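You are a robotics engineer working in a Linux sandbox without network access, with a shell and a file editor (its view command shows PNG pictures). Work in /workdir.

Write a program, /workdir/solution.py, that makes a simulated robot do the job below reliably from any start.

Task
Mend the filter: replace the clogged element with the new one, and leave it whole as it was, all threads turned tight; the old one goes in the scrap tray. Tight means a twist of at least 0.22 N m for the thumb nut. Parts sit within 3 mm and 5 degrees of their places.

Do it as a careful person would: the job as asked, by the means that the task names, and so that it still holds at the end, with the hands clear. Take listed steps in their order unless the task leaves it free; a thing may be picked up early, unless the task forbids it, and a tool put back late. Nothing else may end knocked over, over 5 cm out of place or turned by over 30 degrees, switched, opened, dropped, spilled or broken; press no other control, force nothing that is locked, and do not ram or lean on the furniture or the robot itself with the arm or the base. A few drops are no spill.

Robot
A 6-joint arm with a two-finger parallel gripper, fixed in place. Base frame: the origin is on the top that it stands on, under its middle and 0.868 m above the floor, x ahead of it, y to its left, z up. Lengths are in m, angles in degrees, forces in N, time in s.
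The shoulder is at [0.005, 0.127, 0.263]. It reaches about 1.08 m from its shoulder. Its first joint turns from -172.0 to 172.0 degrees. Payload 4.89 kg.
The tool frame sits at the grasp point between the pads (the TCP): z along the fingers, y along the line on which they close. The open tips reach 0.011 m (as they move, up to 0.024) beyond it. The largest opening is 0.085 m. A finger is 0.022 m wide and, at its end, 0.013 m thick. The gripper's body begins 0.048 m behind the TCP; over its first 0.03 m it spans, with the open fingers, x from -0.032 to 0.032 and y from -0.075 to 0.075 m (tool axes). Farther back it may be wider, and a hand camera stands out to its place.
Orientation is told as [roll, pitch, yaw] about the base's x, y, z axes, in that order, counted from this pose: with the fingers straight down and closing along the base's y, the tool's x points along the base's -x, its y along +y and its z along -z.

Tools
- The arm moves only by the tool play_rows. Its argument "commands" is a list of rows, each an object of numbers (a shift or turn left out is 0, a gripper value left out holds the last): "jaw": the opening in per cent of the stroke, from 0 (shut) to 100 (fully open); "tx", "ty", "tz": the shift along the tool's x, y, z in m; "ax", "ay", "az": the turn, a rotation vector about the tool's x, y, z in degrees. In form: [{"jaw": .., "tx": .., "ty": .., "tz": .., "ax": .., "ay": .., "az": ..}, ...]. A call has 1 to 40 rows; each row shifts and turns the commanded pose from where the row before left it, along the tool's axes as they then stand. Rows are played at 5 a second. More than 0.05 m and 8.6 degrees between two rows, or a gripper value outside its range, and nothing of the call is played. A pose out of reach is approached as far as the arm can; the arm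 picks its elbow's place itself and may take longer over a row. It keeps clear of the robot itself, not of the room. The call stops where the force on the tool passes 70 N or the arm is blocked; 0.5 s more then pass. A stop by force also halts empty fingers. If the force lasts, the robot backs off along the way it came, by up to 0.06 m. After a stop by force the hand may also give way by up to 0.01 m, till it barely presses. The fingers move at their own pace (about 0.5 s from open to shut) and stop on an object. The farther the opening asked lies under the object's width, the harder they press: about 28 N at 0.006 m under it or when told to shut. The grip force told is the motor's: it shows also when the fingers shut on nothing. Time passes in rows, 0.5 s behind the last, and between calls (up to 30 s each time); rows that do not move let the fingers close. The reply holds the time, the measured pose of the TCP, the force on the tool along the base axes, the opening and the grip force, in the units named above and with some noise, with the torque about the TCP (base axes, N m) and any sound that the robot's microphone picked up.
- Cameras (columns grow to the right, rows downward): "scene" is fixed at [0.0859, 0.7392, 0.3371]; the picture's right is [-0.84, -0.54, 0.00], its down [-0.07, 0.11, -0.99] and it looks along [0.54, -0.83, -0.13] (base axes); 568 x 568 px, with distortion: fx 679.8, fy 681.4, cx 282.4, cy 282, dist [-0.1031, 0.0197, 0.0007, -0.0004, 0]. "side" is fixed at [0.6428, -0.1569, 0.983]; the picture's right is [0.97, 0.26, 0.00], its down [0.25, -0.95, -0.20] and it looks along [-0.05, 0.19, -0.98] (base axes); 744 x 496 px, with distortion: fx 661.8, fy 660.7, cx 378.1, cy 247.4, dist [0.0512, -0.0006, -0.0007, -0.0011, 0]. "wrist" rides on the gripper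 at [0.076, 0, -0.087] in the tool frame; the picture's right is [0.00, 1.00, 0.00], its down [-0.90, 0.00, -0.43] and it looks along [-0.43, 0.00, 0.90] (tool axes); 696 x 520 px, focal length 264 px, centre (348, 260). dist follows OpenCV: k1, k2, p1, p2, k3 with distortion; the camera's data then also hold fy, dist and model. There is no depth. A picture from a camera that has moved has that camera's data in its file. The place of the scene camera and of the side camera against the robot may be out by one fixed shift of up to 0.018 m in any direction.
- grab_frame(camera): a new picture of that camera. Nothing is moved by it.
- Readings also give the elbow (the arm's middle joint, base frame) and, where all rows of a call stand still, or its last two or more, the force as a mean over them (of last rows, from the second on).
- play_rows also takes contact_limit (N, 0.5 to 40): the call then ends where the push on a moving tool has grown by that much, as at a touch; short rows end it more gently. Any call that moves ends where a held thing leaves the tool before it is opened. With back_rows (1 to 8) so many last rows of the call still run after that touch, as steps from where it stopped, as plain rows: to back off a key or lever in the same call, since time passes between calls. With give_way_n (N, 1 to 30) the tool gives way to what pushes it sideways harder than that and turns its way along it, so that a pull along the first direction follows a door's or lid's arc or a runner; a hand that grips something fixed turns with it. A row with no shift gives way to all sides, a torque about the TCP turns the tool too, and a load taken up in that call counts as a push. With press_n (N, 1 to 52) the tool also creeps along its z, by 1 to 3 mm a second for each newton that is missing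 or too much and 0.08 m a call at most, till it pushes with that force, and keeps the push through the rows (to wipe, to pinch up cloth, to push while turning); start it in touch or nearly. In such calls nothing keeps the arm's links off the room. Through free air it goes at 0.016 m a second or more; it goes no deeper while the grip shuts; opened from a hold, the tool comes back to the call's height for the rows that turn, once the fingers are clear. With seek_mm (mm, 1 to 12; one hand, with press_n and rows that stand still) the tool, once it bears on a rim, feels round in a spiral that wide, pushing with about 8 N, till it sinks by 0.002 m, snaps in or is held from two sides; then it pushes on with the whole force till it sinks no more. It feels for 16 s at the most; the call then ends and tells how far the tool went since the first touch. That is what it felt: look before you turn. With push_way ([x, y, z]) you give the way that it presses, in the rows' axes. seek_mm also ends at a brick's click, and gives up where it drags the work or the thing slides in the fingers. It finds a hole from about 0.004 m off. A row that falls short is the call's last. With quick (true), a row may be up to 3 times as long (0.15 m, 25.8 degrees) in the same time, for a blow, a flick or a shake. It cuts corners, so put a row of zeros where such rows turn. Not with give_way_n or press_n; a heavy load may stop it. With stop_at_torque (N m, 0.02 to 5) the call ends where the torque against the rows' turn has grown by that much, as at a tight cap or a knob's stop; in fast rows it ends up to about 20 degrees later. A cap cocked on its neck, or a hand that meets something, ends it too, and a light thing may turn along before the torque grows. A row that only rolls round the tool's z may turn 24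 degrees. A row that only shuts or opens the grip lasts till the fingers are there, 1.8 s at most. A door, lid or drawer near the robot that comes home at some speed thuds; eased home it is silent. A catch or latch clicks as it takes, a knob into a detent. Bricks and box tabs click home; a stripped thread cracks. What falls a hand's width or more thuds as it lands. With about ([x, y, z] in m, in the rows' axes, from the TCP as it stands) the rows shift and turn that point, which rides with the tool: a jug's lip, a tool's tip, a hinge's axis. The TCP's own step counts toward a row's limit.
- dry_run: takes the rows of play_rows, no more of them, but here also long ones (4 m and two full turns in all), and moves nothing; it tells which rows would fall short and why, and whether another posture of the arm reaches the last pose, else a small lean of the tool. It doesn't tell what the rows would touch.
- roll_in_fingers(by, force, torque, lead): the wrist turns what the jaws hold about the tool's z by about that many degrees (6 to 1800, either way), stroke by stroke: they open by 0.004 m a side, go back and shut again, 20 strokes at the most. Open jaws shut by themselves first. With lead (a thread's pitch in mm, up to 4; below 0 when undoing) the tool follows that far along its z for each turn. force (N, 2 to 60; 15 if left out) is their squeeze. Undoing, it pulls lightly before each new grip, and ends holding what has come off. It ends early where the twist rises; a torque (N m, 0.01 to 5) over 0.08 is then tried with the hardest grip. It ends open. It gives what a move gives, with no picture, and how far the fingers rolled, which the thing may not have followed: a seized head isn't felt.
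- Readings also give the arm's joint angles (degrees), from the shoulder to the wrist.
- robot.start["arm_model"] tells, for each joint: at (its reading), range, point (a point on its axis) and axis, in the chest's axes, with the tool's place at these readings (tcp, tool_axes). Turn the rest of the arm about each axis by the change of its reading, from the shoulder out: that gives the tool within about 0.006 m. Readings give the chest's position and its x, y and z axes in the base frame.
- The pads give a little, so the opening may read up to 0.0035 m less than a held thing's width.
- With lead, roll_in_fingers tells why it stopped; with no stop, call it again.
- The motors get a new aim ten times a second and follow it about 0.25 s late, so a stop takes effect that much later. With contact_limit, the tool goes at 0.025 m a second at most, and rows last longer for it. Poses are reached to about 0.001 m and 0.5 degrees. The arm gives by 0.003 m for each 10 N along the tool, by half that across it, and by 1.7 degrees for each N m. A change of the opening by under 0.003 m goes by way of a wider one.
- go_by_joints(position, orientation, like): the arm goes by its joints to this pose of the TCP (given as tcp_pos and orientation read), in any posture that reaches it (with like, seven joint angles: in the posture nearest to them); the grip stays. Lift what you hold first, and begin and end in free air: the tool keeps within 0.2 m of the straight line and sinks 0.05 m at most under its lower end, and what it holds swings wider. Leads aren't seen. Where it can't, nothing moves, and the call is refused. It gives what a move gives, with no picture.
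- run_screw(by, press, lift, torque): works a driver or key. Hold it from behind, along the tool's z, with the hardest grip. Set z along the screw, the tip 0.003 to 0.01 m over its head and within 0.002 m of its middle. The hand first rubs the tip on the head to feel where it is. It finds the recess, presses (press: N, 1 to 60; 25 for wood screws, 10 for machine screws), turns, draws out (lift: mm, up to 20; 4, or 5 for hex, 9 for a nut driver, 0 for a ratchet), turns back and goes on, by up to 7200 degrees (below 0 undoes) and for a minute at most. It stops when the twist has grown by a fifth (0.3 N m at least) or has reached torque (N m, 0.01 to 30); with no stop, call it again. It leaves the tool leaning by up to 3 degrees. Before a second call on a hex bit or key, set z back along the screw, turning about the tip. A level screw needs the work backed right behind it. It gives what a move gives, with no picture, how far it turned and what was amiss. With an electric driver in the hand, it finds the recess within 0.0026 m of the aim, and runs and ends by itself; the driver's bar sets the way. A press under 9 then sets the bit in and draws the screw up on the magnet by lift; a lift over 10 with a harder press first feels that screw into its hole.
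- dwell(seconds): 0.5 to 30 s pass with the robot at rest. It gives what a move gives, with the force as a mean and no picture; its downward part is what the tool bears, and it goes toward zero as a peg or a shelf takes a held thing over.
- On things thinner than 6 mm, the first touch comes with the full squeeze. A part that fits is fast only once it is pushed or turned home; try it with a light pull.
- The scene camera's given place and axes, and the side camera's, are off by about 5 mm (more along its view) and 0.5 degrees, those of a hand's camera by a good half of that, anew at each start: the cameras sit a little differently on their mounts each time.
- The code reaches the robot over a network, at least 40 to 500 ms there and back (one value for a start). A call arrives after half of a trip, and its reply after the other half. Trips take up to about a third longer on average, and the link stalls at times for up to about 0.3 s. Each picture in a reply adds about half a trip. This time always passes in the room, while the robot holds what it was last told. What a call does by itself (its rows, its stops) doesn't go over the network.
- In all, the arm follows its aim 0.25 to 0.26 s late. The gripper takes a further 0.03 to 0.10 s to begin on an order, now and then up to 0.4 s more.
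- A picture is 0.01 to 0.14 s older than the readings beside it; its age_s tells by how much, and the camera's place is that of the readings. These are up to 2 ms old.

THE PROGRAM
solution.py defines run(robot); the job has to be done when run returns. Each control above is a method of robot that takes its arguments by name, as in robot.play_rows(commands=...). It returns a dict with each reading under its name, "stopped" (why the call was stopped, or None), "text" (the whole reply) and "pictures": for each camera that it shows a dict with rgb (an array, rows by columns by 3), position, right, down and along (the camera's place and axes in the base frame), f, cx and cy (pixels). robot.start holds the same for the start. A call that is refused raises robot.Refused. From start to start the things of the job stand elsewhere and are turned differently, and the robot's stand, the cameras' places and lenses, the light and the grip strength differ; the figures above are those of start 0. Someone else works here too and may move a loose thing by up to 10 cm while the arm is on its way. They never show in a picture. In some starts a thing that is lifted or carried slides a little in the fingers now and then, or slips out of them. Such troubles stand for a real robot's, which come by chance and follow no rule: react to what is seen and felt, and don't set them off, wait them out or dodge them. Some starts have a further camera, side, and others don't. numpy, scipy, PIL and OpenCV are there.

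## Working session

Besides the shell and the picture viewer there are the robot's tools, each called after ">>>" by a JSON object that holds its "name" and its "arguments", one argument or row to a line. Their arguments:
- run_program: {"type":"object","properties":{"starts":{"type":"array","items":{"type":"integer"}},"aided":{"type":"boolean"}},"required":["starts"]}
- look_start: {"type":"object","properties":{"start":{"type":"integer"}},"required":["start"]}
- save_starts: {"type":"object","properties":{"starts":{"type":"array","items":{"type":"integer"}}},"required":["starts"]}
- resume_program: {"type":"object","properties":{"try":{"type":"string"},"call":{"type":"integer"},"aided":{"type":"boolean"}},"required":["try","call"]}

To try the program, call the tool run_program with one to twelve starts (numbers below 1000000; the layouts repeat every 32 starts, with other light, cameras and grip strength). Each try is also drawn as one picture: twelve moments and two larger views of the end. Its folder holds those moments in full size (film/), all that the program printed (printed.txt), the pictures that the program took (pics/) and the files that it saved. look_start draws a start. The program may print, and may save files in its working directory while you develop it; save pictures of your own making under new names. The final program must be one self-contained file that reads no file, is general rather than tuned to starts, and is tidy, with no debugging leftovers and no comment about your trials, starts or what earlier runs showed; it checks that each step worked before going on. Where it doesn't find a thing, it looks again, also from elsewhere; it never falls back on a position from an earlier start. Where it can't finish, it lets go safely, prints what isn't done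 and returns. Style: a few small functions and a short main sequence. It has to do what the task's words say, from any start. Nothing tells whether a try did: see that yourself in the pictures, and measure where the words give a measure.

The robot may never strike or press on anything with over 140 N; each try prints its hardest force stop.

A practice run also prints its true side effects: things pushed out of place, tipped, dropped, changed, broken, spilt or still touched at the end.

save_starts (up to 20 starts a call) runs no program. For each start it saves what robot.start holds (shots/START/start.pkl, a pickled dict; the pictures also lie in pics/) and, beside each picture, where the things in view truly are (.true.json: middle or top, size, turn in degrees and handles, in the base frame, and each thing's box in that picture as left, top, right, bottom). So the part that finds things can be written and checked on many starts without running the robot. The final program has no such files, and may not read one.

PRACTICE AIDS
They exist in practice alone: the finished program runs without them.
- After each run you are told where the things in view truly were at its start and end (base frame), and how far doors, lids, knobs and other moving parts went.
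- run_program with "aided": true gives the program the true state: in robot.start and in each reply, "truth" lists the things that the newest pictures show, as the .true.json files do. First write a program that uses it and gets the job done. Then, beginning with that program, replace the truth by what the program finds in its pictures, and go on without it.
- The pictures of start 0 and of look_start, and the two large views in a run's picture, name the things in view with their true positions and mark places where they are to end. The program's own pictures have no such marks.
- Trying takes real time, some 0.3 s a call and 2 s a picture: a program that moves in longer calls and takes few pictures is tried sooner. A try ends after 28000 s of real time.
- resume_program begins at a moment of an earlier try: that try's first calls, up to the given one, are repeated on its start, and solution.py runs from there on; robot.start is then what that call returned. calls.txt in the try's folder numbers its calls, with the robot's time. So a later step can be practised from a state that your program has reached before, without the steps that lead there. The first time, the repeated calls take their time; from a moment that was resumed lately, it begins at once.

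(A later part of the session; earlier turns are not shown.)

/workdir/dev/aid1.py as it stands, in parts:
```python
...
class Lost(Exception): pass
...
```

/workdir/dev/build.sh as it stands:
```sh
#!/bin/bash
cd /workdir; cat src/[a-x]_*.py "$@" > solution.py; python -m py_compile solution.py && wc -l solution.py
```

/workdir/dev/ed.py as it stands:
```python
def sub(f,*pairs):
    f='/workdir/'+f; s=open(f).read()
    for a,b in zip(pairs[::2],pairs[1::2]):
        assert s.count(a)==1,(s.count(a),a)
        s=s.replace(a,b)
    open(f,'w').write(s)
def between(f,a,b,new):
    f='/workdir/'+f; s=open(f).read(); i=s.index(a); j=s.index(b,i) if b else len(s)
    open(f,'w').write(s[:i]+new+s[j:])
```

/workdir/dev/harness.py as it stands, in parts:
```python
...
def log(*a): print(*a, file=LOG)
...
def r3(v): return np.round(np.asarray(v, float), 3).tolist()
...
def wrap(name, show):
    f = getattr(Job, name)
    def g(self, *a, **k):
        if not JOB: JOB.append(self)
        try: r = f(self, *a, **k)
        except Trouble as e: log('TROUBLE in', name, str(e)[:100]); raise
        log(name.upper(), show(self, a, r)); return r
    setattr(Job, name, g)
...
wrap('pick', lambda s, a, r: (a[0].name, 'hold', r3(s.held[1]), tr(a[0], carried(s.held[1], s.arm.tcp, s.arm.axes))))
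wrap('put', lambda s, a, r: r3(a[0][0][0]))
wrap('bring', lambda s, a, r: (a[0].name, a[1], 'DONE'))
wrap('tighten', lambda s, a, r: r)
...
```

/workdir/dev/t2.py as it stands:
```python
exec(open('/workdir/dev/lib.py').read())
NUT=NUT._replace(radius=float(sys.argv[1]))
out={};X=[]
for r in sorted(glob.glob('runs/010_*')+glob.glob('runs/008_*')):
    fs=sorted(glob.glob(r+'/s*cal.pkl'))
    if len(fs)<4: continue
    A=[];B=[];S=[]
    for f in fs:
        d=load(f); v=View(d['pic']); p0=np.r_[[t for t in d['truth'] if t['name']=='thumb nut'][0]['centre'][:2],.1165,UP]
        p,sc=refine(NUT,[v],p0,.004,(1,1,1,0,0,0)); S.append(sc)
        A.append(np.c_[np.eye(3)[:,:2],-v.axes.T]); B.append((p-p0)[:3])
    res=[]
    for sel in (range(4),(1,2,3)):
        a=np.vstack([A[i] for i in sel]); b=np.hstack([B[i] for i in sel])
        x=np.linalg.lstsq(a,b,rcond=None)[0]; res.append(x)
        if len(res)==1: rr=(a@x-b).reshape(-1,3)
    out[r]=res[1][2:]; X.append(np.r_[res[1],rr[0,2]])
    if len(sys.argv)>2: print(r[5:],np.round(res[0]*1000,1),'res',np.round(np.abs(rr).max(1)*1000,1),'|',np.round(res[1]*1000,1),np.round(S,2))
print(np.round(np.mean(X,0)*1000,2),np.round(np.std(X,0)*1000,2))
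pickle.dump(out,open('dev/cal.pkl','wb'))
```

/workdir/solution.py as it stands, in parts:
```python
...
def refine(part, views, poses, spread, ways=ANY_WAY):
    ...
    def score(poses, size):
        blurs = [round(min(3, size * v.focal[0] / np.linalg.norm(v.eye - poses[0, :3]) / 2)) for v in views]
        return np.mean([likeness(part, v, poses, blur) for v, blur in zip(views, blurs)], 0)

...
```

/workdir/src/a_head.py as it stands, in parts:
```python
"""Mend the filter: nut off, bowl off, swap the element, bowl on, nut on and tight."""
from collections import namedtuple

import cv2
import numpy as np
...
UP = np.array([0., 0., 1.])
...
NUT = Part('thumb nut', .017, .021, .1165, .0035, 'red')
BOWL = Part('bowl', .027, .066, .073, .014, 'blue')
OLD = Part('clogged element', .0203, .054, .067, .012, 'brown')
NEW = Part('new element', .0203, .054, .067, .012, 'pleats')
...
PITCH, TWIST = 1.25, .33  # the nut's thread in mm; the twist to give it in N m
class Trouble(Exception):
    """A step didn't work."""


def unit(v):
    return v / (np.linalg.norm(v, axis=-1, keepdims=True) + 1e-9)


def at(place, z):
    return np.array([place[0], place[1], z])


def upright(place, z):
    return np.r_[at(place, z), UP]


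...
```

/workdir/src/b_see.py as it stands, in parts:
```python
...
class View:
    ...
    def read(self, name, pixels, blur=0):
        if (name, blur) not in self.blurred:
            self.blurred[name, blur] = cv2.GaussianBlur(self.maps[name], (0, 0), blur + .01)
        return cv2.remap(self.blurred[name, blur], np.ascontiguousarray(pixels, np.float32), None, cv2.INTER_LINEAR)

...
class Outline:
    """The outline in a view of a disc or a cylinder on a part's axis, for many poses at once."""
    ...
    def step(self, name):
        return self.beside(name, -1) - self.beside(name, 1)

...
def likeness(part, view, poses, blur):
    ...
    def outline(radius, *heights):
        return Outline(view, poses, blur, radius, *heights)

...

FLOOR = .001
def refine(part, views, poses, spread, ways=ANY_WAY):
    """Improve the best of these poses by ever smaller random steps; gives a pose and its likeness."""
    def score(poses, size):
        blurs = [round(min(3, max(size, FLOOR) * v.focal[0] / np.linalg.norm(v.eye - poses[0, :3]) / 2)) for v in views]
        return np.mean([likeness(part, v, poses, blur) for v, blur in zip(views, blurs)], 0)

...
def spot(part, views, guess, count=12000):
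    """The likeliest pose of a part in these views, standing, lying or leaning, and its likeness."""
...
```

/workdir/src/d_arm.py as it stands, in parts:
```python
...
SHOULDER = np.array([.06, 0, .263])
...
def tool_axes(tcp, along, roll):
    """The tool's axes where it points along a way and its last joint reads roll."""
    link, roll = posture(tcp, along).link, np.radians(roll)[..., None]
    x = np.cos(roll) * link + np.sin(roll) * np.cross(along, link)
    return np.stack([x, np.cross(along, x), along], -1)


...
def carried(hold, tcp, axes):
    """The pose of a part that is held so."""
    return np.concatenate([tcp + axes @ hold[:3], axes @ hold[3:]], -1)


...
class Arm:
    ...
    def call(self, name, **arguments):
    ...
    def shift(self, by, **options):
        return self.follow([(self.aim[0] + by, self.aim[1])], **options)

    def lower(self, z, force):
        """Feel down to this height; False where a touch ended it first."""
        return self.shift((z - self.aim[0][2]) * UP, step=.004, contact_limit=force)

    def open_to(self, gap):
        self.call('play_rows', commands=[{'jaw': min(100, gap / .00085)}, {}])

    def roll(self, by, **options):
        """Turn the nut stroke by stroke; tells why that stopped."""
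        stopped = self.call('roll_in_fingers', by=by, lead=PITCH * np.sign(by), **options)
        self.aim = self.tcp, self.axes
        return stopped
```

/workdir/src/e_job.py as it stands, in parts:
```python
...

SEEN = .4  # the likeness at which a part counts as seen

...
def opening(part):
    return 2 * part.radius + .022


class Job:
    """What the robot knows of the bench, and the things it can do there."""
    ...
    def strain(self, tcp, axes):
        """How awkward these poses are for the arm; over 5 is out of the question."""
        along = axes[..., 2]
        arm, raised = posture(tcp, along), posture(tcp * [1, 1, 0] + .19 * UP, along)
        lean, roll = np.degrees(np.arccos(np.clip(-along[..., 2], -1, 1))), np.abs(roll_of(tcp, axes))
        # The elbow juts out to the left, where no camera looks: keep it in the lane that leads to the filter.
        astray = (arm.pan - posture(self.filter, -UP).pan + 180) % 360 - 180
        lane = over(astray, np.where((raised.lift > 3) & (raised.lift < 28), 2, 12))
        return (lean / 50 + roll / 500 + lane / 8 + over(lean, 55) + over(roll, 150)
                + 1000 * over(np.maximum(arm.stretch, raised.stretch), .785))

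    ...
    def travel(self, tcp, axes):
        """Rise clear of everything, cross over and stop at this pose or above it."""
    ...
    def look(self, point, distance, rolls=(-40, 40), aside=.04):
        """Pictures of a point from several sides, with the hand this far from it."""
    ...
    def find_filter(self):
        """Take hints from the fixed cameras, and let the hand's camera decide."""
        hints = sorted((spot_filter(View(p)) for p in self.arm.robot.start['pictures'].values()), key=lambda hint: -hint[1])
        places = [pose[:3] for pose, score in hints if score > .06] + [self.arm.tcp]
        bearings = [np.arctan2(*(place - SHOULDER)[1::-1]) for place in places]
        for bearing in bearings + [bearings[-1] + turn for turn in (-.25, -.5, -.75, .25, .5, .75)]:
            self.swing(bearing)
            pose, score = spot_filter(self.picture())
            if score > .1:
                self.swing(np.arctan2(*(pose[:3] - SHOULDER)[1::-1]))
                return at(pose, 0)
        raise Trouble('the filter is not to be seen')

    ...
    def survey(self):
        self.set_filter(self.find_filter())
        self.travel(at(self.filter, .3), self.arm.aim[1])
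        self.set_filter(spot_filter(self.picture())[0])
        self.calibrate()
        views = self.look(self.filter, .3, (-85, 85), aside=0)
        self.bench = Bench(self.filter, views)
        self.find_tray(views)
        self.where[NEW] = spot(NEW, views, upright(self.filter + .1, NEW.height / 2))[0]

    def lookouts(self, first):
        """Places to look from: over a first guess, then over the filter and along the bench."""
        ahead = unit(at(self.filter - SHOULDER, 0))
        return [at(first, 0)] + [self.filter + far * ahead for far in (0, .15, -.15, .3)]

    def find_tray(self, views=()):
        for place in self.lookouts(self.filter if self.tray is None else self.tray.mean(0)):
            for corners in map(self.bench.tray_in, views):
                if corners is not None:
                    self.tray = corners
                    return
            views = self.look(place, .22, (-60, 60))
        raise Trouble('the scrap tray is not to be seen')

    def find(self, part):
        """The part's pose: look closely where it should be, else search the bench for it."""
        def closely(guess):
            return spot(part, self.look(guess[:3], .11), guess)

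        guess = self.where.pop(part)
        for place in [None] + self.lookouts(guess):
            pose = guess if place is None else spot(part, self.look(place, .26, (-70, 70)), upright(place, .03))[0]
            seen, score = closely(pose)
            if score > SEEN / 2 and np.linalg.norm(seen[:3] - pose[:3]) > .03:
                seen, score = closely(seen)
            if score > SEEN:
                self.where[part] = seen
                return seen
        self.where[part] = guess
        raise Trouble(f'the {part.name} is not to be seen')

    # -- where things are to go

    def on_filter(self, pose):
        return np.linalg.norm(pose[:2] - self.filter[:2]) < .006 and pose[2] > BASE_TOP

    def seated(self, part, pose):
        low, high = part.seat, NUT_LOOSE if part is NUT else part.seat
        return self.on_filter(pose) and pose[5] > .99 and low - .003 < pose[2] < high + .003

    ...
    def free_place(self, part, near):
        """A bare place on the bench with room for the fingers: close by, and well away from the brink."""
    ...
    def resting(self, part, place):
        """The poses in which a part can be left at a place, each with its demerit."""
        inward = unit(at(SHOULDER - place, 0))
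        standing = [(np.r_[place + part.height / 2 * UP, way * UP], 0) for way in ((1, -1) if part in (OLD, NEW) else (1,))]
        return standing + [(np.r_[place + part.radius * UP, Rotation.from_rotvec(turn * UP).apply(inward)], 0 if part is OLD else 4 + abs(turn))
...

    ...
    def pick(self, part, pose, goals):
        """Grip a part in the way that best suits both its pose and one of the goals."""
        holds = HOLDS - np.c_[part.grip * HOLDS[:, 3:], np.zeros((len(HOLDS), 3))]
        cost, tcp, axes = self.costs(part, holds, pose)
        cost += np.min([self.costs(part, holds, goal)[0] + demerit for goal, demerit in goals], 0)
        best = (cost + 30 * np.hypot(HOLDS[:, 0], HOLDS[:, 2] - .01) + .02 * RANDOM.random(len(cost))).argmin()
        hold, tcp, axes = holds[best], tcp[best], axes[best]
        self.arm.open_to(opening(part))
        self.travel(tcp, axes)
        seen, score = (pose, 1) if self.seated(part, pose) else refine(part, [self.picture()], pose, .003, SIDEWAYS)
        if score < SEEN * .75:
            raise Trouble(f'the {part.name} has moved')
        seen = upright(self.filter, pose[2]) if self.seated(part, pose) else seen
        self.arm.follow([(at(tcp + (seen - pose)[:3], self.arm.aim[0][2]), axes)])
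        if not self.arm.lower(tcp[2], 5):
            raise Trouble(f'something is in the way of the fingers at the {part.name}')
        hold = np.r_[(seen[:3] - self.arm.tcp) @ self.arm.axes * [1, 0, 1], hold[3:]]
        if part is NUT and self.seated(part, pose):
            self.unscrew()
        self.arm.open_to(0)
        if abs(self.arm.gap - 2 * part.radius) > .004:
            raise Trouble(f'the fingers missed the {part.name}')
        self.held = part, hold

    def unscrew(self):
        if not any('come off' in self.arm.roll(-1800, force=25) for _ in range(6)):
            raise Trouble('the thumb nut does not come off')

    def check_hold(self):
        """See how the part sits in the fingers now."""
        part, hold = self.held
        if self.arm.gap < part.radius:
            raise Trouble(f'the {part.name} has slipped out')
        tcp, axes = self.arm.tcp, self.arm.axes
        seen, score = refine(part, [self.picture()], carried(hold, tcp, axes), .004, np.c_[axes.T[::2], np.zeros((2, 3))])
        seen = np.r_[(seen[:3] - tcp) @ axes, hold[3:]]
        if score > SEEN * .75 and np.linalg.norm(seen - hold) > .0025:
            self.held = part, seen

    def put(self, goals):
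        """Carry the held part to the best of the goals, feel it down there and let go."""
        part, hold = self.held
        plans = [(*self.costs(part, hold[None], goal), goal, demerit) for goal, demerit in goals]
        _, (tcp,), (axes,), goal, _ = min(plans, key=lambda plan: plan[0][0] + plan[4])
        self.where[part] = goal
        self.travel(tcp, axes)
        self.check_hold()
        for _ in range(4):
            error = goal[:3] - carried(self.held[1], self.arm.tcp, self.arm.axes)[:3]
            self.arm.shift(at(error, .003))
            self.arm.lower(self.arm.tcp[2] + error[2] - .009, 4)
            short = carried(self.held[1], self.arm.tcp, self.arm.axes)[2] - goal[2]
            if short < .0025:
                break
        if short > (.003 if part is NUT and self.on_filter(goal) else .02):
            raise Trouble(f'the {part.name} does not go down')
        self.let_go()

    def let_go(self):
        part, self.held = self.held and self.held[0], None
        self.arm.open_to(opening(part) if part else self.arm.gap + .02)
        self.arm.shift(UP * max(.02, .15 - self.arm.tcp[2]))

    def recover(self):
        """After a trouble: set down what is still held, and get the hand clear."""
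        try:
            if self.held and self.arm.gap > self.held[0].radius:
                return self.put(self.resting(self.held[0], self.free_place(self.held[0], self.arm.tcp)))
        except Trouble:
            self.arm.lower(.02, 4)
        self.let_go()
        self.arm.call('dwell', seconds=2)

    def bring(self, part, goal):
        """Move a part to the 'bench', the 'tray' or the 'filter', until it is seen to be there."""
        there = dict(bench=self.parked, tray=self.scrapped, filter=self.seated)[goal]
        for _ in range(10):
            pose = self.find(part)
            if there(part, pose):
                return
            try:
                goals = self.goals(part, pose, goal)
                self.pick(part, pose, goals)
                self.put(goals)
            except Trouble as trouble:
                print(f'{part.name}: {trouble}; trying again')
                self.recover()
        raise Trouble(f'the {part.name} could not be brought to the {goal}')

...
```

```bash
cd /workdir; sed -i 's/(1,1,1,0,0,0))/ANY_WAY[:3])/; s/^pickle.dump.*/if len(sys.argv)>3: pickle.dump(out,open("dev\/cal.pkl","wb"))/; s/^NUT=NUT._replace(radius=float(sys.argv\[1\]))/NUT=NUT._replace(radius=float(sys.argv[1])); FLOOR=float(os.environ.get("FL",0))/' dev/t2.py; for fl in 0 .001; do for r in .017 .0173; do echo FL $fl r $r; FL=$fl python dev/t2.py $r; done; done; FL=.001 python dev/t2.py .017 v; cat dev/x1.py | head -50
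```

```text
FL 0 r .017
[-0.07  0.05 -0.57  0.13  0.94  0.19] [0.37 0.47 1.79 2.33 2.93 0.65]
FL 0 r .0173
[-0.04  0.04 -0.58 -0.16 -1.17  0.91] [0.37 0.46 1.82 2.36 2.96 0.68]
FL .001 r .017
[-0.07  0.06 -0.57  0.04  0.23  0.74] [0.34 0.47 1.8  2.35 2.89 0.49]
FL .001 r .0173
[-0.06  0.05 -0.58 -0.27 -1.93  1.45] [0.35 0.49 1.83 2.38 2.97 0.59]
008_start1 [ 0.3  0.2 -0.2  1.7 -2.5] res [1.1 0.4 0.5 0.7] | [ 0.2  0.4 -0.3  1.7 -2.1] [1.   0.98 0.97 0.88]
008_start14 [-0.   0.6 -1.7 -1.7  5.5] res [1.1 0.3 1.1 0.5] | [-0.3  0.6 -1.7 -1.5  5.7] [1.   0.96 0.97 0.91]
008_start5 [ 0.4  0.2 -0.9  0.6  2. ] res [1.6 0.4 0.8 0.4] | [ 0.5  0.2 -1.   0.3  2.4] [0.98 0.96 0.95 0.85]
008_start6 [-0.1 -0.4 -3.4  2.7 -1.2] res [0.4 0.6 0.7 0.3] | [-0.  -0.3 -3.3  2.6 -1.1] [1.   0.97 0.96 0.88]
008_start9 [-0.5  0.8  2.4  1.2 -7. ] res [0.7 0.6 1.  0.6] | [-0.4  1.   2.3  1.2 -7. ] [0.92 0.86 0.89 0.93]
010_start34 [-0.  -0.5  1.1 -3.9  0.1] res [1.2 1.3 0.3 0.2] | [-0.2 -0.6  1.2 -3.9  0.5] [1.   0.99 0.98 0.9 ]
010_start35 [ 0.3  0.2 -1.3 -4.3  2.8] res [0.9 1.7 2.  1.2] | [ 0.2  0.1 -1.2 -4.3  3.1] [0.98 0.95 0.95 0.9 ]
010_start39 [-0.1  0.4  1.2  2.2  1.3] res [1.1 0.7 0.3 0.8] | [0.1 0.2 1.2 1.9 1.2] [1.01 0.95 0.97 0.89]
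010_start43 [ 0.3  0.6 -2.9 -0.4 -1.6] res [1.1 0.8 0.7 0.6] | [ 0.3  0.8 -3.1 -0.6 -1.2] [0.98 0.86 0.94 0.94]
010_start45 [ 0.   0.1 -1.2  3.2 -3.9] res [1.7 1.2 1.3 0.4] | [-0.  -0.3 -0.8  3.1 -3.6] [0.98 0.88 0.96 0.94]
010_start48 [-0.5  0.5 -3.2 -0.7  0.7] res [0.1 0.5 0.7 0.5] | [-0.4  0.5 -3.2 -0.7  0.7] [0.96 0.86 0.91 0.93]
010_start49 [ 0.1 -0.3  1.2 -2.1 -0.8] res [1.3 0.8 0.8 0.5] | [ 0.2 -0.2  1.1 -2.4 -0.4] [0.97 0.89 0.94 0.93]
010_start50 [-0.8 -0.4  1.4  2.2  0. ] res [0.8 0.3 0.6 1. ] | [-0.7 -0.6  1.6  2.   0.2] [0.96 0.86 0.93 0.95]
010_start52 [-0.4 -0.3 -2.5  3.3  1.7] res [0.4 0.7 0.5 0.4] | [-0.4 -0.2 -2.5  3.3  1.7] [1.   0.97 0.97 0.9 ]
010_start54 [-0.3 -0.2  1.2 -2.3  3.1] res [1.  0.7 0.7 0.4] | [-0.4 -0.3  1.4 -2.4  3.4] [0.9  0.85 0.88 0.92]
010_start62 [ 0.5 -0.4 -0.4  0.5 -0.1] res [1.1 0.5 0.6 0.9] | [ 0.3 -0.4 -0.6  0.4  0.1] [0.97 0.95 0.94 0.86]
[-0.07  0.06 -0.57  0.04  0.23  0.74] [0.34 0.47 1.8  2.35 2.89 0.49]

def run(robot):
    P = Proxy(robot); a = Arm(P); c = np.array([.7, -.015, 0])
    part = {41: NEW, 42: NEW, 55: BOWL, 56: BOWL, 35: NUT}[round(a.gap * 1000)]
    seat = NUT_LOOSE if part is NUT else part.seat
    def pos(): return np.array(TRUTH[part]['centre'])
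    up = {NEW: .014, BOWL: .022, NUT: .008}[part]
    a.shift(at(c - pos(), 0)); a.lower(a.tcp[2] + seat + up - pos()[2], 4)
    for mode in ('press', 'seek', 'give'):
        for off in ((.0015, 0), (0, -.0015), (-.003, 0), (0, .003)):
            a.shift((seat + up - pos()[2]) * UP, step=.005)
            a.shift(at(c + np.r_[off, 0] - pos(), 0))
            a.lower(a.tcp[2] + seat - pos()[2] - .006, 3); p1 = pos()
            k = dict(press=dict(press_n=10), seek=dict(press_n=8, seek_mm=4), give=dict(press_n=8, give_way_n=2))[mode]
            st = a.call('play_rows', commands=[{}] * 8, **k); a.aim = a.tcp, a.axes
            print(part.name, mode, 'touch', mm(p1 - c - seat * UP), '->', mm(pos() - c - seat * UP), 'tilt', TRUTH[part]['tilt'], a.reply['orientation'][:2], a.reply['force'], a.reply['time'], st[:60])
```

```bash
cd /workdir; grep -E 'roll' runs/011_start0/log.txt | cut -c1-330; grep -v '^ ' runs/011_start0/log.txt | cut -c1-170; ls runs/011_start0 | grep -v '^f[0-9]'
```

```text
 25 roll {'by': -1800, 'lead': np.float64(-1.25), 'force': 25} 0 t 115.5 [0.6995, -0.0155, 0.1368] [0.6, -0.7, 134.9] F [-0.1, -0.7, -0.3] 0.02 gap 0.0517 j [-13.3, 31.7, -148.2]  -870.0 
 26 roll {'by': -1800, 'lead': np.float64(-1.25), 'force': 25} 0 t 187.2 [0.6997, -0.0151, 0.141] [-0.1, 0.2, 134.9] F [1.3, -0.1, 0.3] -0.02 gap 0.0517 j [-13.4, 31.0, -148.2]  -900.0 
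 27 roll {'by': -1800, 'lead': np.float64(-1.25), 'force': 25} 0 t 230.4 [0.6998, -0.0151, 0.1501] [0.1, 0.0, 134.9] F [-0.1, -0.3, 0.0] 0.0 gap 0.0348 j [-13.4, 30.3, -148.4]  -540.0 it has come off its thread and is still held
 158 roll {'by': 1800, 'lead': np.float64(1.25), 'force': 20, 'torque': 0.33} 0 t 513.9 [0.7003, -0.0155, 0.139] [0.8, -0.8, -164.6] F [0.3, 0.1, -0.3] -0.03 gap 0.0515 j [-13.1, 31.3, 151.4]  1050.0 
 159 roll {'by': 1800, 'lead': np.float64(1.25), 'force': 20, 'torque': 0.33} 0 t 576.9 [0.7009, -0.0163, 0.138] [0.6, -0.7, -165.2] F [0.9, -0.7, -0.3] 0.0 gap 0.0516 j [-13.2, 31.5, 152.0]  900.0 
 160 roll {'by': 1800, 'lead': np.float64(1.25), 'force': 20, 'torque': 0.33} 0 t 609.7 [0.7004, -0.0155, 0.1396] [-0.6, 1.4, 28.8] F [0.1, 0.4, -0.1] -0.02 gap 0.05 j [-12.9, 31.6, -41.7]  208.0 the twist at the wrist rose to the torque asked for
FIT spot_filter filter [] [0.69, 0.003] 0.31 
FIT spot_filter filter [] [0.701, -0.012] 0.45 
FIT spot_filter filter [] [0.7, -0.027] 0.27 
FIT spot_filter filter [3] [0.699, -0.013] 0.44 
FIND_FILTER [0.699, -0.013, 0.0]
FIT spot_filter filter [6] [0.699, -0.013] 0.32 
FIT calibrate thumb nut [12] [-1.7, -2.2, -2.1] 0.6 err [-3.0, -0.3, -1.6] tilt 0/0
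FIT calibrate thumb nut [12] [-0.1, 0.2, -2.5] 0.74 err [-1.4, 2.1, -2.0] tilt 0/0
FIT calibrate thumb nut [12] [4.1, -0.6, -1.8] 0.74 err [2.8, 1.3, -1.3] tilt 0/0
SPOT new element [14, 16] [0.543, 0.017, 0.027, -0.0, -0.0, 1.0] 1.02 err [-0.4, 0.4, 0.0] tilt 0/0 4s
SURVEY ([0.7, -0.015, 0.0], 'shift', [-2.4, 2.3, -1.3], 'err [-0.2, 0.0, 0.5] tilt 0/0')
SPOT thumb nut [18, 20] [0.701, -0.015, 0.115, 0.0, 0.0, 1.0] 0.66 err [1.5, 0.2, -1.1] tilt 0/0 2s
PICK ('thumb nut', 'hold', [0.002, 0.0, 0.019, 0.0, 0.0, -1.0], 'err [1.0, -1.3, 2.0] tilt 0/0')
FIT check_hold thumb nut [30] [2.6, -0.7, -3.3] 0.47 err [1.1, -0.8, -1.8] tilt 0/0
PUT [0.596, -0.055, 0.01, 0.0, 0.0, 1.0]
SPOT thumb nut [37, 39] [0.596, -0.055, 0.01, 0.0, 0.0, 1.0] 0.71 err [1.0, -0.6, -0.5] tilt 0/0 3s
BRING ('thumb nut', 'bench', 'DONE')
SPOT bowl [41, 43] [0.701, -0.015, 0.073, 0.0, 0.0, 1.0] 0.41 err [1.2, 0.5, 0.4] tilt 0/0 1s
PICK ('bowl', 'hold', [0.0, 0.0, 0.025, 0.0, 0.0, -1.0], 'err [-0.4, -0.9, 0.8] tilt 0/0')
FIT check_hold bowl [50] [-0.1, 0.0, 0.1] 0.9 err [-1.2, 1.0, -0.3] tilt 0/0
PUT [0.524, -0.071, 0.033, 0.0, 0.0, 1.0]
SPOT bowl [57, 59] [0.526, -0.072, 0.033, 0.0, 0.0, 1.0] 0.87 err [0.7, 0.1, 0.0] tilt 0/0 2s
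BRING ('bowl', 'bench', 'DONE')
SPOT clogged element [61, 63] [0.702, -0.016, 0.066, 0.0, 0.0, 1.0] 0.7 err [1.6, -1.5, -1.2] tilt 0/0 2s
PICK ('clogged element', 'hold', [0.001, -0.0, 0.022, 0.0, 0.0, -1.0], 'err [0.4, 0.1, -1.0] tilt 0/0')
FIT check_hold clogged element [71] [0.2, -0.0, 1.8] 0.54 err [1.8, -1.3, -0.3] tilt 0/0
PUT [0.865, -0.009, 0.031, 0.0, 0.0, 1.0]
SPOT clogged element [78, 80] [0.866, -0.008, 0.032, -0.046, 0.014, 0.999] 0.51 err [1.6, -0.9, 1.1] tilt 3/0 3s
BRING ('clogged element', 'tray', 'DONE')
SPOT new element [83, 85] [0.544, 0.017, 0.027, 0.0, 0.0, 1.0] 1.0 err [0.9, 0.3, 0.0] tilt 0/0 4s
FIT pick new element [88] [-0.9, 0.4, 0.0] 0.97 err [-0.0, 0.7, 0.0] tilt 0/0
PICK ('new element', 'hold', [0.0, -0.0, 0.022, 0.0, 0.0, -1.0], 'err [0.0, 0.1, 0.2] tilt 0/0')
FIT check_hold new element [93] [-1.3, 0.4, 2.5] 0.9 err [-1.3, 0.9, 2.5] tilt 0/0
PUT [0.7, -0.015, 0.067, 0.0, 0.0, 1.0]
SPOT new element [102, 104] [0.702, -0.015, 0.067, 0.0, 0.0, 1.0] 0.83 err [1.9, -0.5, -0.3] tilt 0/0 2s
BRING ('new element', 'filter', 'DONE')
SPOT bowl [106, 108] [0.525, -0.073, 0.033, 0.0, 0.0, 1.0] 0.85 err [-0.4, -0.5, 0.0] tilt 0/0 2s
FIT pick bowl [111] [0.4, 0.9, 0.0] 0.9 err [-0.0, 0.3, 0.0] tilt 0/0
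PICK ('bowl', 'hold', [-0.001, -0.0, 0.025, 0.0, 0.0, -1.0], 'err [0.1, -0.5, 0.3] tilt 0/0')
FIT check_hold bowl [116] [-0.6, 0.2, -0.5] 0.77 err [1.5, -0.1, 0.2] tilt 0/0
PUT [0.7, -0.015, 0.073, 0.0, 0.0, 1.0]
SPOT bowl [129, 131] [0.7, -0.014, 0.073, 0.0, 0.0, 1.0] 0.47 err [-0.2, 1.3, 0.2] tilt 0/0 2s
BRING ('bowl', 'filter', 'DONE')
SPOT thumb nut [133, 135] [0.596, -0.054, 0.01, 0.0, 0.0, 1.0] 0.66 err [1.2, -0.2, -0.5] tilt 0/0 3s
FIT pick thumb nut [138] [0.1, -1.4, 0.0] 0.7 err [1.4, -1.6, -0.5] tilt 0/0
PICK ('thumb nut', 'hold', [0.0, 0.0, 0.015, 0.0, 0.0, -1.0], 'err [1.0, -0.6, -0.3] tilt 0/4')
FIT check_hold thumb nut [143] [-0.4, 0.1, -4.0] 0.45 err [2.7, -0.3, -2.8] tilt 0/4
PUT [0.7, -0.015, 0.124, 0.0, 0.0, 1.0]
SPOT thumb nut [152, 154] [0.7, -0.015, 0.124, 0.0, 0.0, 1.0] 0.64 err [0.0, -0.3, 0.2] tilt 0/0 2s
BRING ('thumb nut', 'filter', 'DONE')
SPOT thumb nut [165, 167] [0.702, -0.015, 0.115, 0.0, 0.0, 1.0] 0.67 err [1.8, -0.4, -0.8] tilt 0/0 3s
TIGHTEN True
calls.txt
film
film.png
log.txt
pics
printed.txt
solution.py
```

```bash
cd /workdir; cat > /tmp/e1.py <<'EOF'
exec(open('/workdir/dev/ed.py').read())
sub('src/a_head.py', "from collections import namedtuple\n", "from collections import namedtuple\nfrom contextlib import suppress\n")
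sub('src/b_see.py', "FLOOR = .001\n", "", "max(size, FLOOR) * v.focal[0]", "size * v.focal[0]",
    "        return Outline(view, poses, blur, radius, *heights)", "        return Outline(view, poses, max(blur, part is NUT), radius, *heights)")
between('src/d_arm.py', "    def roll(self", None, '''    def seat(self):
        """Press down lightly and feel round, till what is held has sunk home."""
        self.call('play_rows', commands=[{}] * 8, press_n=8, seek_mm=4, push_way=(-UP @ self.axes).tolist())
        self.aim = self.tcp, self.axes

    def roll(self, way, until, **options):
        """Turn the nut stroke by stroke, till that stops for the reason given."""
        for _ in range(6):
            stopped = self.call('roll_in_fingers', by=1800 * way, lead=PITCH * way, **options)
            self.aim = self.tcp, self.axes
            if stopped:
                break
        if until not in stopped:
            raise Trouble(stopped or 'the nut turns without end')
''')
sub('src/e_job.py', "np.where((raised.lift > 3) & (raised.lift < 28), 2, 12)", "np.where(raised.lift < 28, 2, 12)",
    "SEEN = .4  # the likeness at which a part counts as seen", "LIKELY, SEEN = .25, .4  # the likeness at which a part is worth a closer look, and counts as seen",
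    "            self.unscrew()\n", "            self.arm.roll(-1, 'come off', force=25)\n")
between('src/e_job.py', "    def find(self, part):", "    # -- where things are to go", '''    def leads(self, part):
        """Where a part may be: where it was left, then wherever something like it shows from higher up."""
        yield self.where[part]
        for place in self.lookouts(self.where[part]):
            pose, score = spot(part, self.look(place, .26, (-70, 70)), upright(place, .03))
            if score > LIKELY:
                yield pose

    def find(self, part):
        """The part's pose from close by, or None."""
        for lead in self.leads(part):
            pose, score = spot(part, self.look(lead[:3], .11), lead)
            if score > LIKELY and np.linalg.norm(pose[:3] - lead[:3]) > .03:
                pose, score = spot(part, self.look(pose[:3], .11), pose)
            if score > (LIKELY if self.seated(part, pose) else SEEN):
                self.where[part] = pose
                return pose

''')
between('src/e_job.py', "    def unscrew(self):", "    def check_hold(self):", '''    def holding(self):
        return self.held and self.arm.gap > self.held[0].radius

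''')
sub('src/e_job.py', "        if self.arm.gap < part.radius:\n", "        if not self.holding():\n")
between('src/e_job.py', "        for _ in range(4):\n            error", None, '''        error = goal[:3] - carried(self.held[1], self.arm.tcp, self.arm.axes)[:3]
        self.arm.shift(at(error, 0))
        self.arm.lower(self.arm.tcp[2] + error[2] - .008, 4)
        if self.on_filter(goal):
            self.arm.seat()
        short = carried(self.held[1], self.arm.tcp, self.arm.axes)[2] - goal[2]
        if short > (.005 if self.on_filter(goal) else .02):
            raise Trouble(f'the {part.name} does not go down')
        self.let_go()

    def let_go(self):
        part, self.held = self.held and self.held[0], None
        self.arm.open_to(opening(part) if part else self.arm.gap + .02)
        self.arm.shift(UP * max(.02, .15 - self.arm.tcp[2]))

    def recover(self):
        """After a trouble: set down what is still held, and get the hand clear."""
        with suppress(Trouble):
            if self.holding():
                return self.put(self.resting(self.held[0], self.free_place(self.held[0], self.arm.tcp)))
        with suppress(Trouble):
            if self.holding():
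                self.arm.lower(.02, 4)
        with suppress(Trouble):
            self.let_go()
            self.arm.call('dwell', seconds=2)

    def attempts(self, step, *arguments):
        """Repeat a step till it finds its work done."""
        for _ in range(10):
            try:
                if step(*arguments):
                    return
            except Lost:
                raise
            except Trouble as trouble:
                print(f'Trying again: {trouble}')
                self.recover()
        raise Trouble('too many attempts')

    def bring(self, part, goal):
        """True if a part is seen at the 'bench', the 'tray' or the 'filter'; else move it that way."""
        pose = self.find(part)
        if dict(bench=self.parked, tray=self.scrapped, filter=self.seated)[goal](part, pose):
            return True
        goals = self.goals(part, pose, goal)
        self.pick(part, pose, goals)
        self.put(goals)

    def tighten(self):
        """Screw the nut down till the wrist feels the twist; True if it is then seen to be home."""
        if not self.bring(NUT, 'filter'):
            return False
        tcp = at(self.filter, self.where[NUT][2] + .0175)
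        self.arm.open_to(opening(NUT))
        self.travel(tcp, tool_axes(tcp, -UP, np.array(0)))
        self.arm.lower(tcp[2], 5)
        self.arm.roll(1, 'torque asked', force=20, torque=TWIST)
        self.let_go()
        return abs(self.find(NUT)[2] - NUT.seat) < .003


def run(robot):
    job = Job(robot)
    steps = [('finding the things', job.survey),
             ('taking the nut off', job.bring, NUT, 'bench'),
             ('taking the bowl off', job.bring, BOWL, 'bench'),
             ('scrapping the clogged element', job.bring, OLD, 'tray'),
             ('fitting the new element', job.bring, NEW, 'filter'),
             ('fitting the bowl', job.bring, BOWL, 'filter'),
             ('fitting and tightening the nut', job.tighten),
             ('checking the scrap tray', job.bring, OLD, 'tray')]
    for done, (_, *step) in enumerate(steps):
        try:
            job.attempts(*step)
        except Trouble as trouble:
            job.recover()
            return print(f'Stopped: {trouble}. Not done:', ', '.join(step[0] for step in steps[done:]))
    job.let_go()
    print('The filter is mended.')
''')
sub('src/e_job.py', '''"""The part's pose from close by, or None."""''', '''"""The part's pose from close by."""''',
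    "                self.where[part] = pose\n                return pose\n", "                self.where[part] = pose\n                return pose\n        raise Lost(f'the {part.name} is not to be seen')\n",
    "raise Trouble('the filter is not to be seen')", "raise Lost('the filter is not to be seen')",
    "raise Trouble('the scrap tray is not to be seen')", "raise Lost('the scrap tray is not to be seen')",
    "upright(self.filter + .1, NEW.height / 2))[0]\n", "upright(self.filter + .1, NEW.height / 2))[0]\n        return True\n")
sub('src/a_head.py', '''    """A step didn't work."""\n''', '''    """A step didn't work."""\n\n\nclass Lost(Trouble):\n    """A thing wasn't found, from wherever it was looked for."""\n''')
sub('dev/harness.py', "wrap('bring', lambda s, a, r: (a[0].name, a[1], 'DONE'))", "wrap('bring', lambda s, a, r: (a[0].name, a[1], r))",
   "wrap('put', lambda s, a, r: r3(a[0][0][0]))", "wrap('put', lambda s, a, r: r3(a[0][0][0][:3]))")
EOF
python /tmp/e1.py && dev/build.sh dev/harness.py; cat dev/t4.py
```

```text
800 solution.py
exec(open('/workdir/dev/lib.py').read())
for i in range(32):
    s=pickle.load(open(f'shots/{i}/start.pkl','rb')); T={}
    for c in s['pictures']:
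        for t in json.load(open(f'shots/{i}/pics/000_{c}.true.json'))['things']: T[t['name']]=t
    c=np.array(T['filter bowl']['centre']); o=[]
    for n,p in s['pictures'].items():
        P,sc=spot_filter(View(p)); o.append(f'{n} {np.linalg.norm(P[:2]-c[:2])*1000:4.0f} {sc:.2f}')
    print(i,' | '.join(o))
```

```bash
cd /workdir; cat > /tmp/e1.py <<'EOF'
exec(open('/workdir/dev/ed.py').read())
sub('src/e_job.py', "        self.where[part] = goal\n", "",
'''        part, self.held = self.held and self.held[0], None
        self.arm.open_to(opening(part) if part else self.arm.gap + .02)
''', '''        gap = self.arm.gap + .02
        if self.held:
            (part, hold), self.held = self.held, None
            self.where[part], gap = carried(hold, self.arm.tcp, self.arm.axes), opening(part)
        self.arm.open_to(gap)
''')
EOF
python /tmp/e1.py && dev/build.sh dev/harness.py
cat > dev/drop.py <<'EOF'


# ======== dev: forced drops
_put = Job.put
DROPPED = set()
def put(self, goals):
    part = self.held[0]
    if part in DROP and part not in DROPPED:
        DROPPED.add(part); R = np.random.default_rng(int(self.arm.robot.start['pictures']['wrist']['rgb'].sum()) + len(DROPPED))
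        place = self.free_place(BOWL._replace(radius=.045), self.arm.tcp)
        tcp = at(place, .07 + .03 * R.random()); lean = R.uniform(.6, 1.0); ahead = unit(at(place - SHOULDER, 0))
        along = np.sin(lean) * Rotation.from_rotvec(UP * R.uniform(-1.5, 1.5)).apply(ahead) - np.cos(lean) * UP
        self.travel(tcp, tool_axes(tcp, along, np.array(R.choice([0., 180 * 0.]))))
        self.arm.open_to(1); self.arm.shift(-.03 * along + .03 * UP); self.arm.open_to(0); self.arm.call('dwell', seconds=3)
        log('DROPPED', part.name); raise Trouble('the held thing left the tool')
    return _put(self, goals)
Job.put = put
DROP = (NUT, BOWL, OLD, NEW)
EOF
timeout 570 python dev/t4.py
```

```text
802 solution.py
0 scene   19 0.47 | wrist    2 0.62 | side   12 0.43
1 scene   29 0.41 | wrist  937 0.00 | side    5 0.28
2 scene   11 0.64 | wrist    5 0.54 | side    6 0.37
3 scene    7 0.56 | wrist    1 0.32 | side    7 0.40
4 scene   21 0.47 | wrist    1 0.46 | side    9 0.34
5 scene   24 0.57 | wrist    1 0.49 | side   10 0.46
6 scene   27 0.59 | wrist  437 0.04 | side    8 0.55
7 scene    5 0.44 | wrist    4 0.55 | side    2 0.47
8 scene   59 0.42 | wrist    3 0.25 | side    5 0.58
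9 scene   14 0.46 | wrist    6 0.56 | side    5 0.39
10 scene   12 0.59 | wrist  443 0.04 | side   10 0.44
11 scene   23 0.61 | wrist    3 0.21 | side    3 0.30
12 scene   17 0.44 | wrist   11 0.54 | side   11 0.45
13 scene   15 0.60 | wrist  470 0.04 | side    6 0.35
14 scene   22 0.55 | wrist    6 0.55 | side    5 0.54
15 scene   18 0.55 | wrist   91 0.04 | side    8 0.66
16 scene   59 0.39 | wrist    4 0.19 | side    6 0.53
17 scene    8 0.63 | wrist   93 0.05 | side    3 0.44
18 scene   19 0.54 | wrist    8 0.54 | side    8 0.57
19 scene   15 0.55 | wrist    2 0.55 | side    3 0.49
20 scene   21 0.57 | wrist    5 0.51 | side    5 0.47
21 scene   41 0.26 | wrist    4 0.53 | side    9 0.54
22 scene   12 0.46 | wrist  557 0.04 | side    7 0.35
23 scene   32 0.67 | wrist  578 0.04 | side    8 0.48
24 scene   29 0.56 | wrist    3 0.52 | side    6 0.22
25 scene   10 0.49 | wrist    6 0.54 | side   10 0.32
26 scene    9 0.60 | wrist    4 0.56 | side    3 0.56
27 scene   22 0.59 | wrist    6 0.55 | side    7 0.48
28 scene   27 0.49 | wrist    5 0.61 | side    5 0.48
29 scene   25 0.68 | wrist    2 0.51 | side    5 0.50
30 scene    7 0.43 | wrist    4 0.52 | side   12 0.43
31 scene   22 0.48 | wrist  578 0.06 | side    6 0.55
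```

>>> {"name": "run_program", "arguments": {
  "starts": [47,41,48,53],
  "aided": true
}}

```text
start 47: the program ran to its end; ended at 692 s after 167 calls; force stops 0; side effects: none; picture: runs/015_start47/film.png
truly, at the start (base frame, m): element middle [1.037, 0.039, 0.027], turned 107.0 degrees; filter bowl middle [0.8, 0.015, 0.073], turned 0.0 degrees; thumb nut middle [0.8, 0.015, 0.116], turned 0.0 degrees; clogged element middle [0.8, 0.015, 0.067], turned 0.0 degrees; scrap tray top [0.63, 0.01, 0.004], turned 0.0 degrees; black plate middle [0.41, 0.25, 0.008], turned -2.0 degrees; infeed tray middle [0.41, 0.25, 0.007], turned 0.0 degrees; black plate middle [0.484, 0.25, 0.008], turned 0.0 degrees; black plate middle [0.335, 0.25, 0.008], turned 1.0 degrees; engraved plate middle [0.615, 0.25, 0.008], turned 1.0 degrees; buffer tray middle [0.48, 0.44, 0.007], turned 0.0 degrees; outfeed tray middle [0.69, 0.25, 0.007], turned 0.0 degrees; engraving bit middle [0.682, 0.46, 0.032], turned 0.0 degrees
truly, at the end (base frame, m): element middle [0.8, 0.015, 0.067], turned 100.0 degrees; filter bowl middle [0.8, 0.014, 0.073], turned 0.0 degrees; thumb nut middle [0.8, 0.015, 0.116], turned -30.0 degrees; clogged element middle [0.635, 0.011, 0.031], turned 0.0 degrees; scrap tray top [0.63, 0.01, 0.004], turned 0.0 degrees; scrap tray middle [0.63, 0.01, 0.011], turned 0.0 degrees; engraved plate middle [0.615, 0.25, 0.008], turned 1.0 degrees; outfeed tray middle [0.69, 0.25, 0.007], turned 0.0 degrees; black plate middle [0.484, 0.25, 0.008], turned 0.0 degrees; black plate middle [0.41, 0.25, 0.008], turned -2.0 degrees; infeed tray middle [0.41, 0.25, 0.007], turned 0.0 degrees; top tool cabinet drawer middle [0.785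, 0.041, -0.169], slid to 0.0 (shut 0.0, open 0.375); black plate middle [0.335, 0.25, 0.008], turned 1.0 degrees; chip brush middle [0.845, 0.275, 0.008], turned 90.0 degrees
truly, parts that move: top tool cabinet drawer slides from 0 (shut) to 375 (open) mm: 0 at the start, 0 to 0 on the way, 0 at the end; second tool cabinet drawer slides from 0 (shut) to 375 (open) mm: 0 at the start, 0 to 0 on the way, 0 at the end; gauge plunger slides from 0 (shut) to 26 (open) mm: -0 at the start, -0 to -0 on the way, -0 at the end; gauge lift lever turns from 0 (shut) to 50 (open) degrees: -0 at the start, -0 to -0 on the way, -0 at the end; bench scale tare button slides from 0 (shut) to 2 (open) mm: -0 at the start, -0 to -0 on the way, -0 at the end
The filter is mended.

start 41: the program ran to its end; ended at 634 s after 167 calls; force stops 0; side effects: none; picture: runs/015_start41/film.png
truly, at the start (base frame, m): element middle [1.043, -0.025, 0.027], turned 21.0 degrees; filter bowl middle [0.8, 0.015, 0.073], turned 0.0 degrees; thumb nut middle [0.8, 0.015, 0.116], turned 0.0 degrees; clogged element middle [0.8, 0.015, 0.067], turned 0.0 degrees; scrap tray top [0.63, 0.01, 0.004], turned 0.0 degrees; scrap tray middle [0.63, 0.01, 0.011], turned 0.0 degrees; engraved plate middle [0.615, 0.25, 0.008], turned 1.0 degrees
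truly, at the end (base frame, m): element middle [0.8, 0.015, 0.067], turned -9.0 degrees; filter bowl middle [0.8, 0.016, 0.073], turned 0.0 degrees; thumb nut middle [0.8, 0.015, 0.116], turned -25.0 degrees; clogged element middle [0.629, 0.013, 0.031], turned 0.0 degrees; scrap tray top [0.63, 0.01, 0.004], turned 0.0 degrees; scrap tray middle [0.63, 0.01, 0.011], turned 0.0 degrees; engraved plate middle [0.615, 0.25, 0.008], turned 1.0 degrees; outfeed tray middle [0.69, 0.25, 0.007], turned 0.0 degrees; black plate middle [0.484, 0.25, 0.008], turned 0.0 degrees; black plate middle [0.41, 0.25, 0.008], turned -2.0 degrees; infeed tray middle [0.41, 0.25, 0.007], turned 0.0 degrees; top tool cabinet drawer middle [0.785, 0.041, -0.169], slid to 0.0 (shut 0.0, open 0.375); black plate middle [0.335, 0.25, 0.008], turned 1.0 degrees; chip brush middle [0.845, 0.275, 0.008], turned 90.0 degrees
truly, parts that move: top tool cabinet drawer slides from 0 (shut) to 375 (open) mm: 0 at the start, 0 to 0 on the way, 0 at the end; second tool cabinet drawer slides from 0 (shut) to 375 (open) mm: 0 at the start, 0 to 0 on the way, 0 at the end; gauge plunger slides from 0 (shut) to 26 (open) mm: -0 at the start, -0 to -0 on the way, -0 at the end; gauge lift lever turns from 0 (shut) to 50 (open) degrees: -0 at the start, -0 to -0 on the way, -0 at the end; bench scale tare button slides from 0 (shut) to 2 (open) mm: -0 at the start, -0 to -0 on the way, -0 at the end; third tool cabinet drawer slides from 0 (shut) to 375 (open) mm: 0 at the start, 0 to 0 on the way, 0 at the end
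The filter is mended.

start 48: the program ran to its end; ended at 729 s after 286 calls; force stops 0; side effects: none; picture: runs/015_start48/film.png
truly, at the start (base frame, m): element middle [1.01, -0.006, 0.027], turned -109.0 degrees; filter bowl middle [0.8, 0.015, 0.073], turned 0.0 degrees; thumb nut middle [0.8, 0.015, 0.116], turned 0.0 degrees; clogged element middle [0.8, 0.015, 0.067], turned 0.0 degrees; scrap tray top [0.63, 0.01, 0.004], turned 0.0 degrees; black plate middle [0.484, 0.25, 0.008], turned 1.0 degrees; black plate middle [0.41, 0.25, 0.008], turned -2.0 degrees; infeed tray middle [0.41, 0.25, 0.007], turned 0.0 degrees; engraved plate middle [0.615, 0.25, 0.008], turned 1.0 degrees; black plate middle [0.335, 0.25, 0.008], turned 1.0 degrees; outfeed tray middle [0.69, 0.25, 0.007], turned 0.0 degrees; buffer tray middle [0.48, 0.44, 0.007], turned 0.0 degrees; scrap tray middle [0.63, 0.01, 0.011], turned 0.0 degrees; engraving bit middle [0.682, 0.46, 0.032], turned 0.0 degrees; engraving bit middle [0.714, 0.46, 0.032], turned 0.0 degrees
truly, at the end (base frame, m): element middle [0.799, 0.015, 0.067], turned -108.0 degrees; filter bowl middle [0.8, 0.014, 0.073], turned 0.0 degrees; thumb nut middle [0.802, 0.013, 0.13], turned -75.0 degrees; clogged element middle [0.634, 0.012, 0.031], turned 0.0 degrees; scrap tray top [0.63, 0.01, 0.004], turned 0.0 degrees; scrap tray middle [0.63, 0.01, 0.011], turned 0.0 degrees; outfeed tray middle [0.69, 0.25, 0.007], turned 0.0 degrees; chip brush middle [0.845, 0.275, 0.008], turned 90.0 degrees; sanding block middle [1.0, 0.23, 0.015], turned 4.0 degrees; engraved plate middle [0.615, 0.25, 0.008], turned 1.0 degrees; top tool cabinet drawer middle [0.785, 0.041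, -0.169], slid to 0.0 (shut 0.0, open 0.375); black plate middle [0.484, 0.25, 0.008], turned 1.0 degrees
truly, parts that move: top tool cabinet drawer slides from 0 (shut) to 375 (open) mm: 0 at the start, 0 to 0 on the way, 0 at the end; second tool cabinet drawer slides from 0 (shut) to 375 (open) mm: 0 at the start, 0 to 0 on the way, 0 at the end; gauge lift lever turns from 0 (shut) to 50 (open) degrees: -0 at the start, -0 to -0 on the way, -0 at the end; gauge plunger slides from 0 (shut) to 26 (open) mm: -0 at the start, -0 to -0 on the way, -0 at the end; bench scale tare button slides from 0 (shut) to 2 (open) mm: -0 at the start, -0 to -0 on the way, -0 at the end
Trying again: stopped in row 8: the held thing left the tool; the commanded pose is now the measured one
Trying again: stopped in row 5: the held thing left the tool; the commanded pose is now the measured one
Trying again: stopped in row 7: the arm was blocked (forearm on something outside); the commanded pose is now the measured one
Trying again: stopped in row 7: the arm was blocked (forearm on something outside); the commanded pose is now the measured one
Trying again: stopped in row 1: the held thing left the tool; the commanded pose is now the measured one
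Trying again: something is in the way of the fingers at the thumb nut
Trying again: something is in the way of the fingers at the thumb nut
Stopped: too many attempts. Not done: fitting and tightening the nut, checking the scrap tray

start 53: the program ran to its end; ended at 712 s after 183 calls; force stops 0; side effects: none; picture: runs/015_start53/film.png
truly, at the start (base frame, m): element middle [0.914, 0.07, 0.027], turned -57.0 degrees; filter bowl middle [0.8, 0.015, 0.073], turned 0.0 degrees; thumb nut middle [0.8, 0.015, 0.116], turned 0.0 degrees; clogged element middle [0.8, 0.015, 0.067], turned 0.0 degrees; scrap tray top [0.63, 0.01, 0.004], turned 0.0 degrees; black plate middle [0.41, 0.25, 0.008], turned -2.0 degrees; infeed tray middle [0.41, 0.25, 0.007], turned 0.0 degrees; black plate middle [0.484, 0.25, 0.008], turned 1.0 degrees; black plate middle [0.335, 0.25, 0.008], turned 1.0 degrees; engraved plate middle [0.615, 0.25, 0.008], turned 1.0 degrees
truly, at the end (base frame, m): element middle [0.8, 0.015, 0.067], turned -54.0 degrees; filter bowl middle [0.801, 0.015, 0.073], turned 0.0 degrees; thumb nut middle [0.8, 0.015, 0.116], turned -29.0 degrees; clogged element middle [0.631, 0.008, 0.031], turned 0.0 degrees; scrap tray top [0.63, 0.01, 0.004], turned 0.0 degrees; scrap tray middle [0.63, 0.01, 0.011], turned 0.0 degrees; engraved plate middle [0.615, 0.25, 0.008], turned 1.0 degrees; outfeed tray middle [0.69, 0.25, 0.007], turned 0.0 degrees; black plate middle [0.484, 0.25, 0.008], turned 1.0 degrees; black plate middle [0.41, 0.25, 0.008], turned -2.0 degrees; infeed tray middle [0.41, 0.25, 0.007], turned 0.0 degrees; top tool cabinet drawer middle [0.785, 0.041, -0.169], slid to 0.0 (shut 0.0, open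 0.375); black plate middle [0.335, 0.25, 0.008], turned 1.0 degrees; chip brush middle [0.845, 0.275, 0.008], turned 90.0 degrees
truly, parts that move: top tool cabinet drawer slides from 0 (shut) to 375 (open) mm: 0 at the start, 0 to 0 on the way, 0 at the end; second tool cabinet drawer slides from 0 (shut) to 375 (open) mm: 0 at the start, 0 to 0 on the way, 0 at the end
The filter is mended.
```

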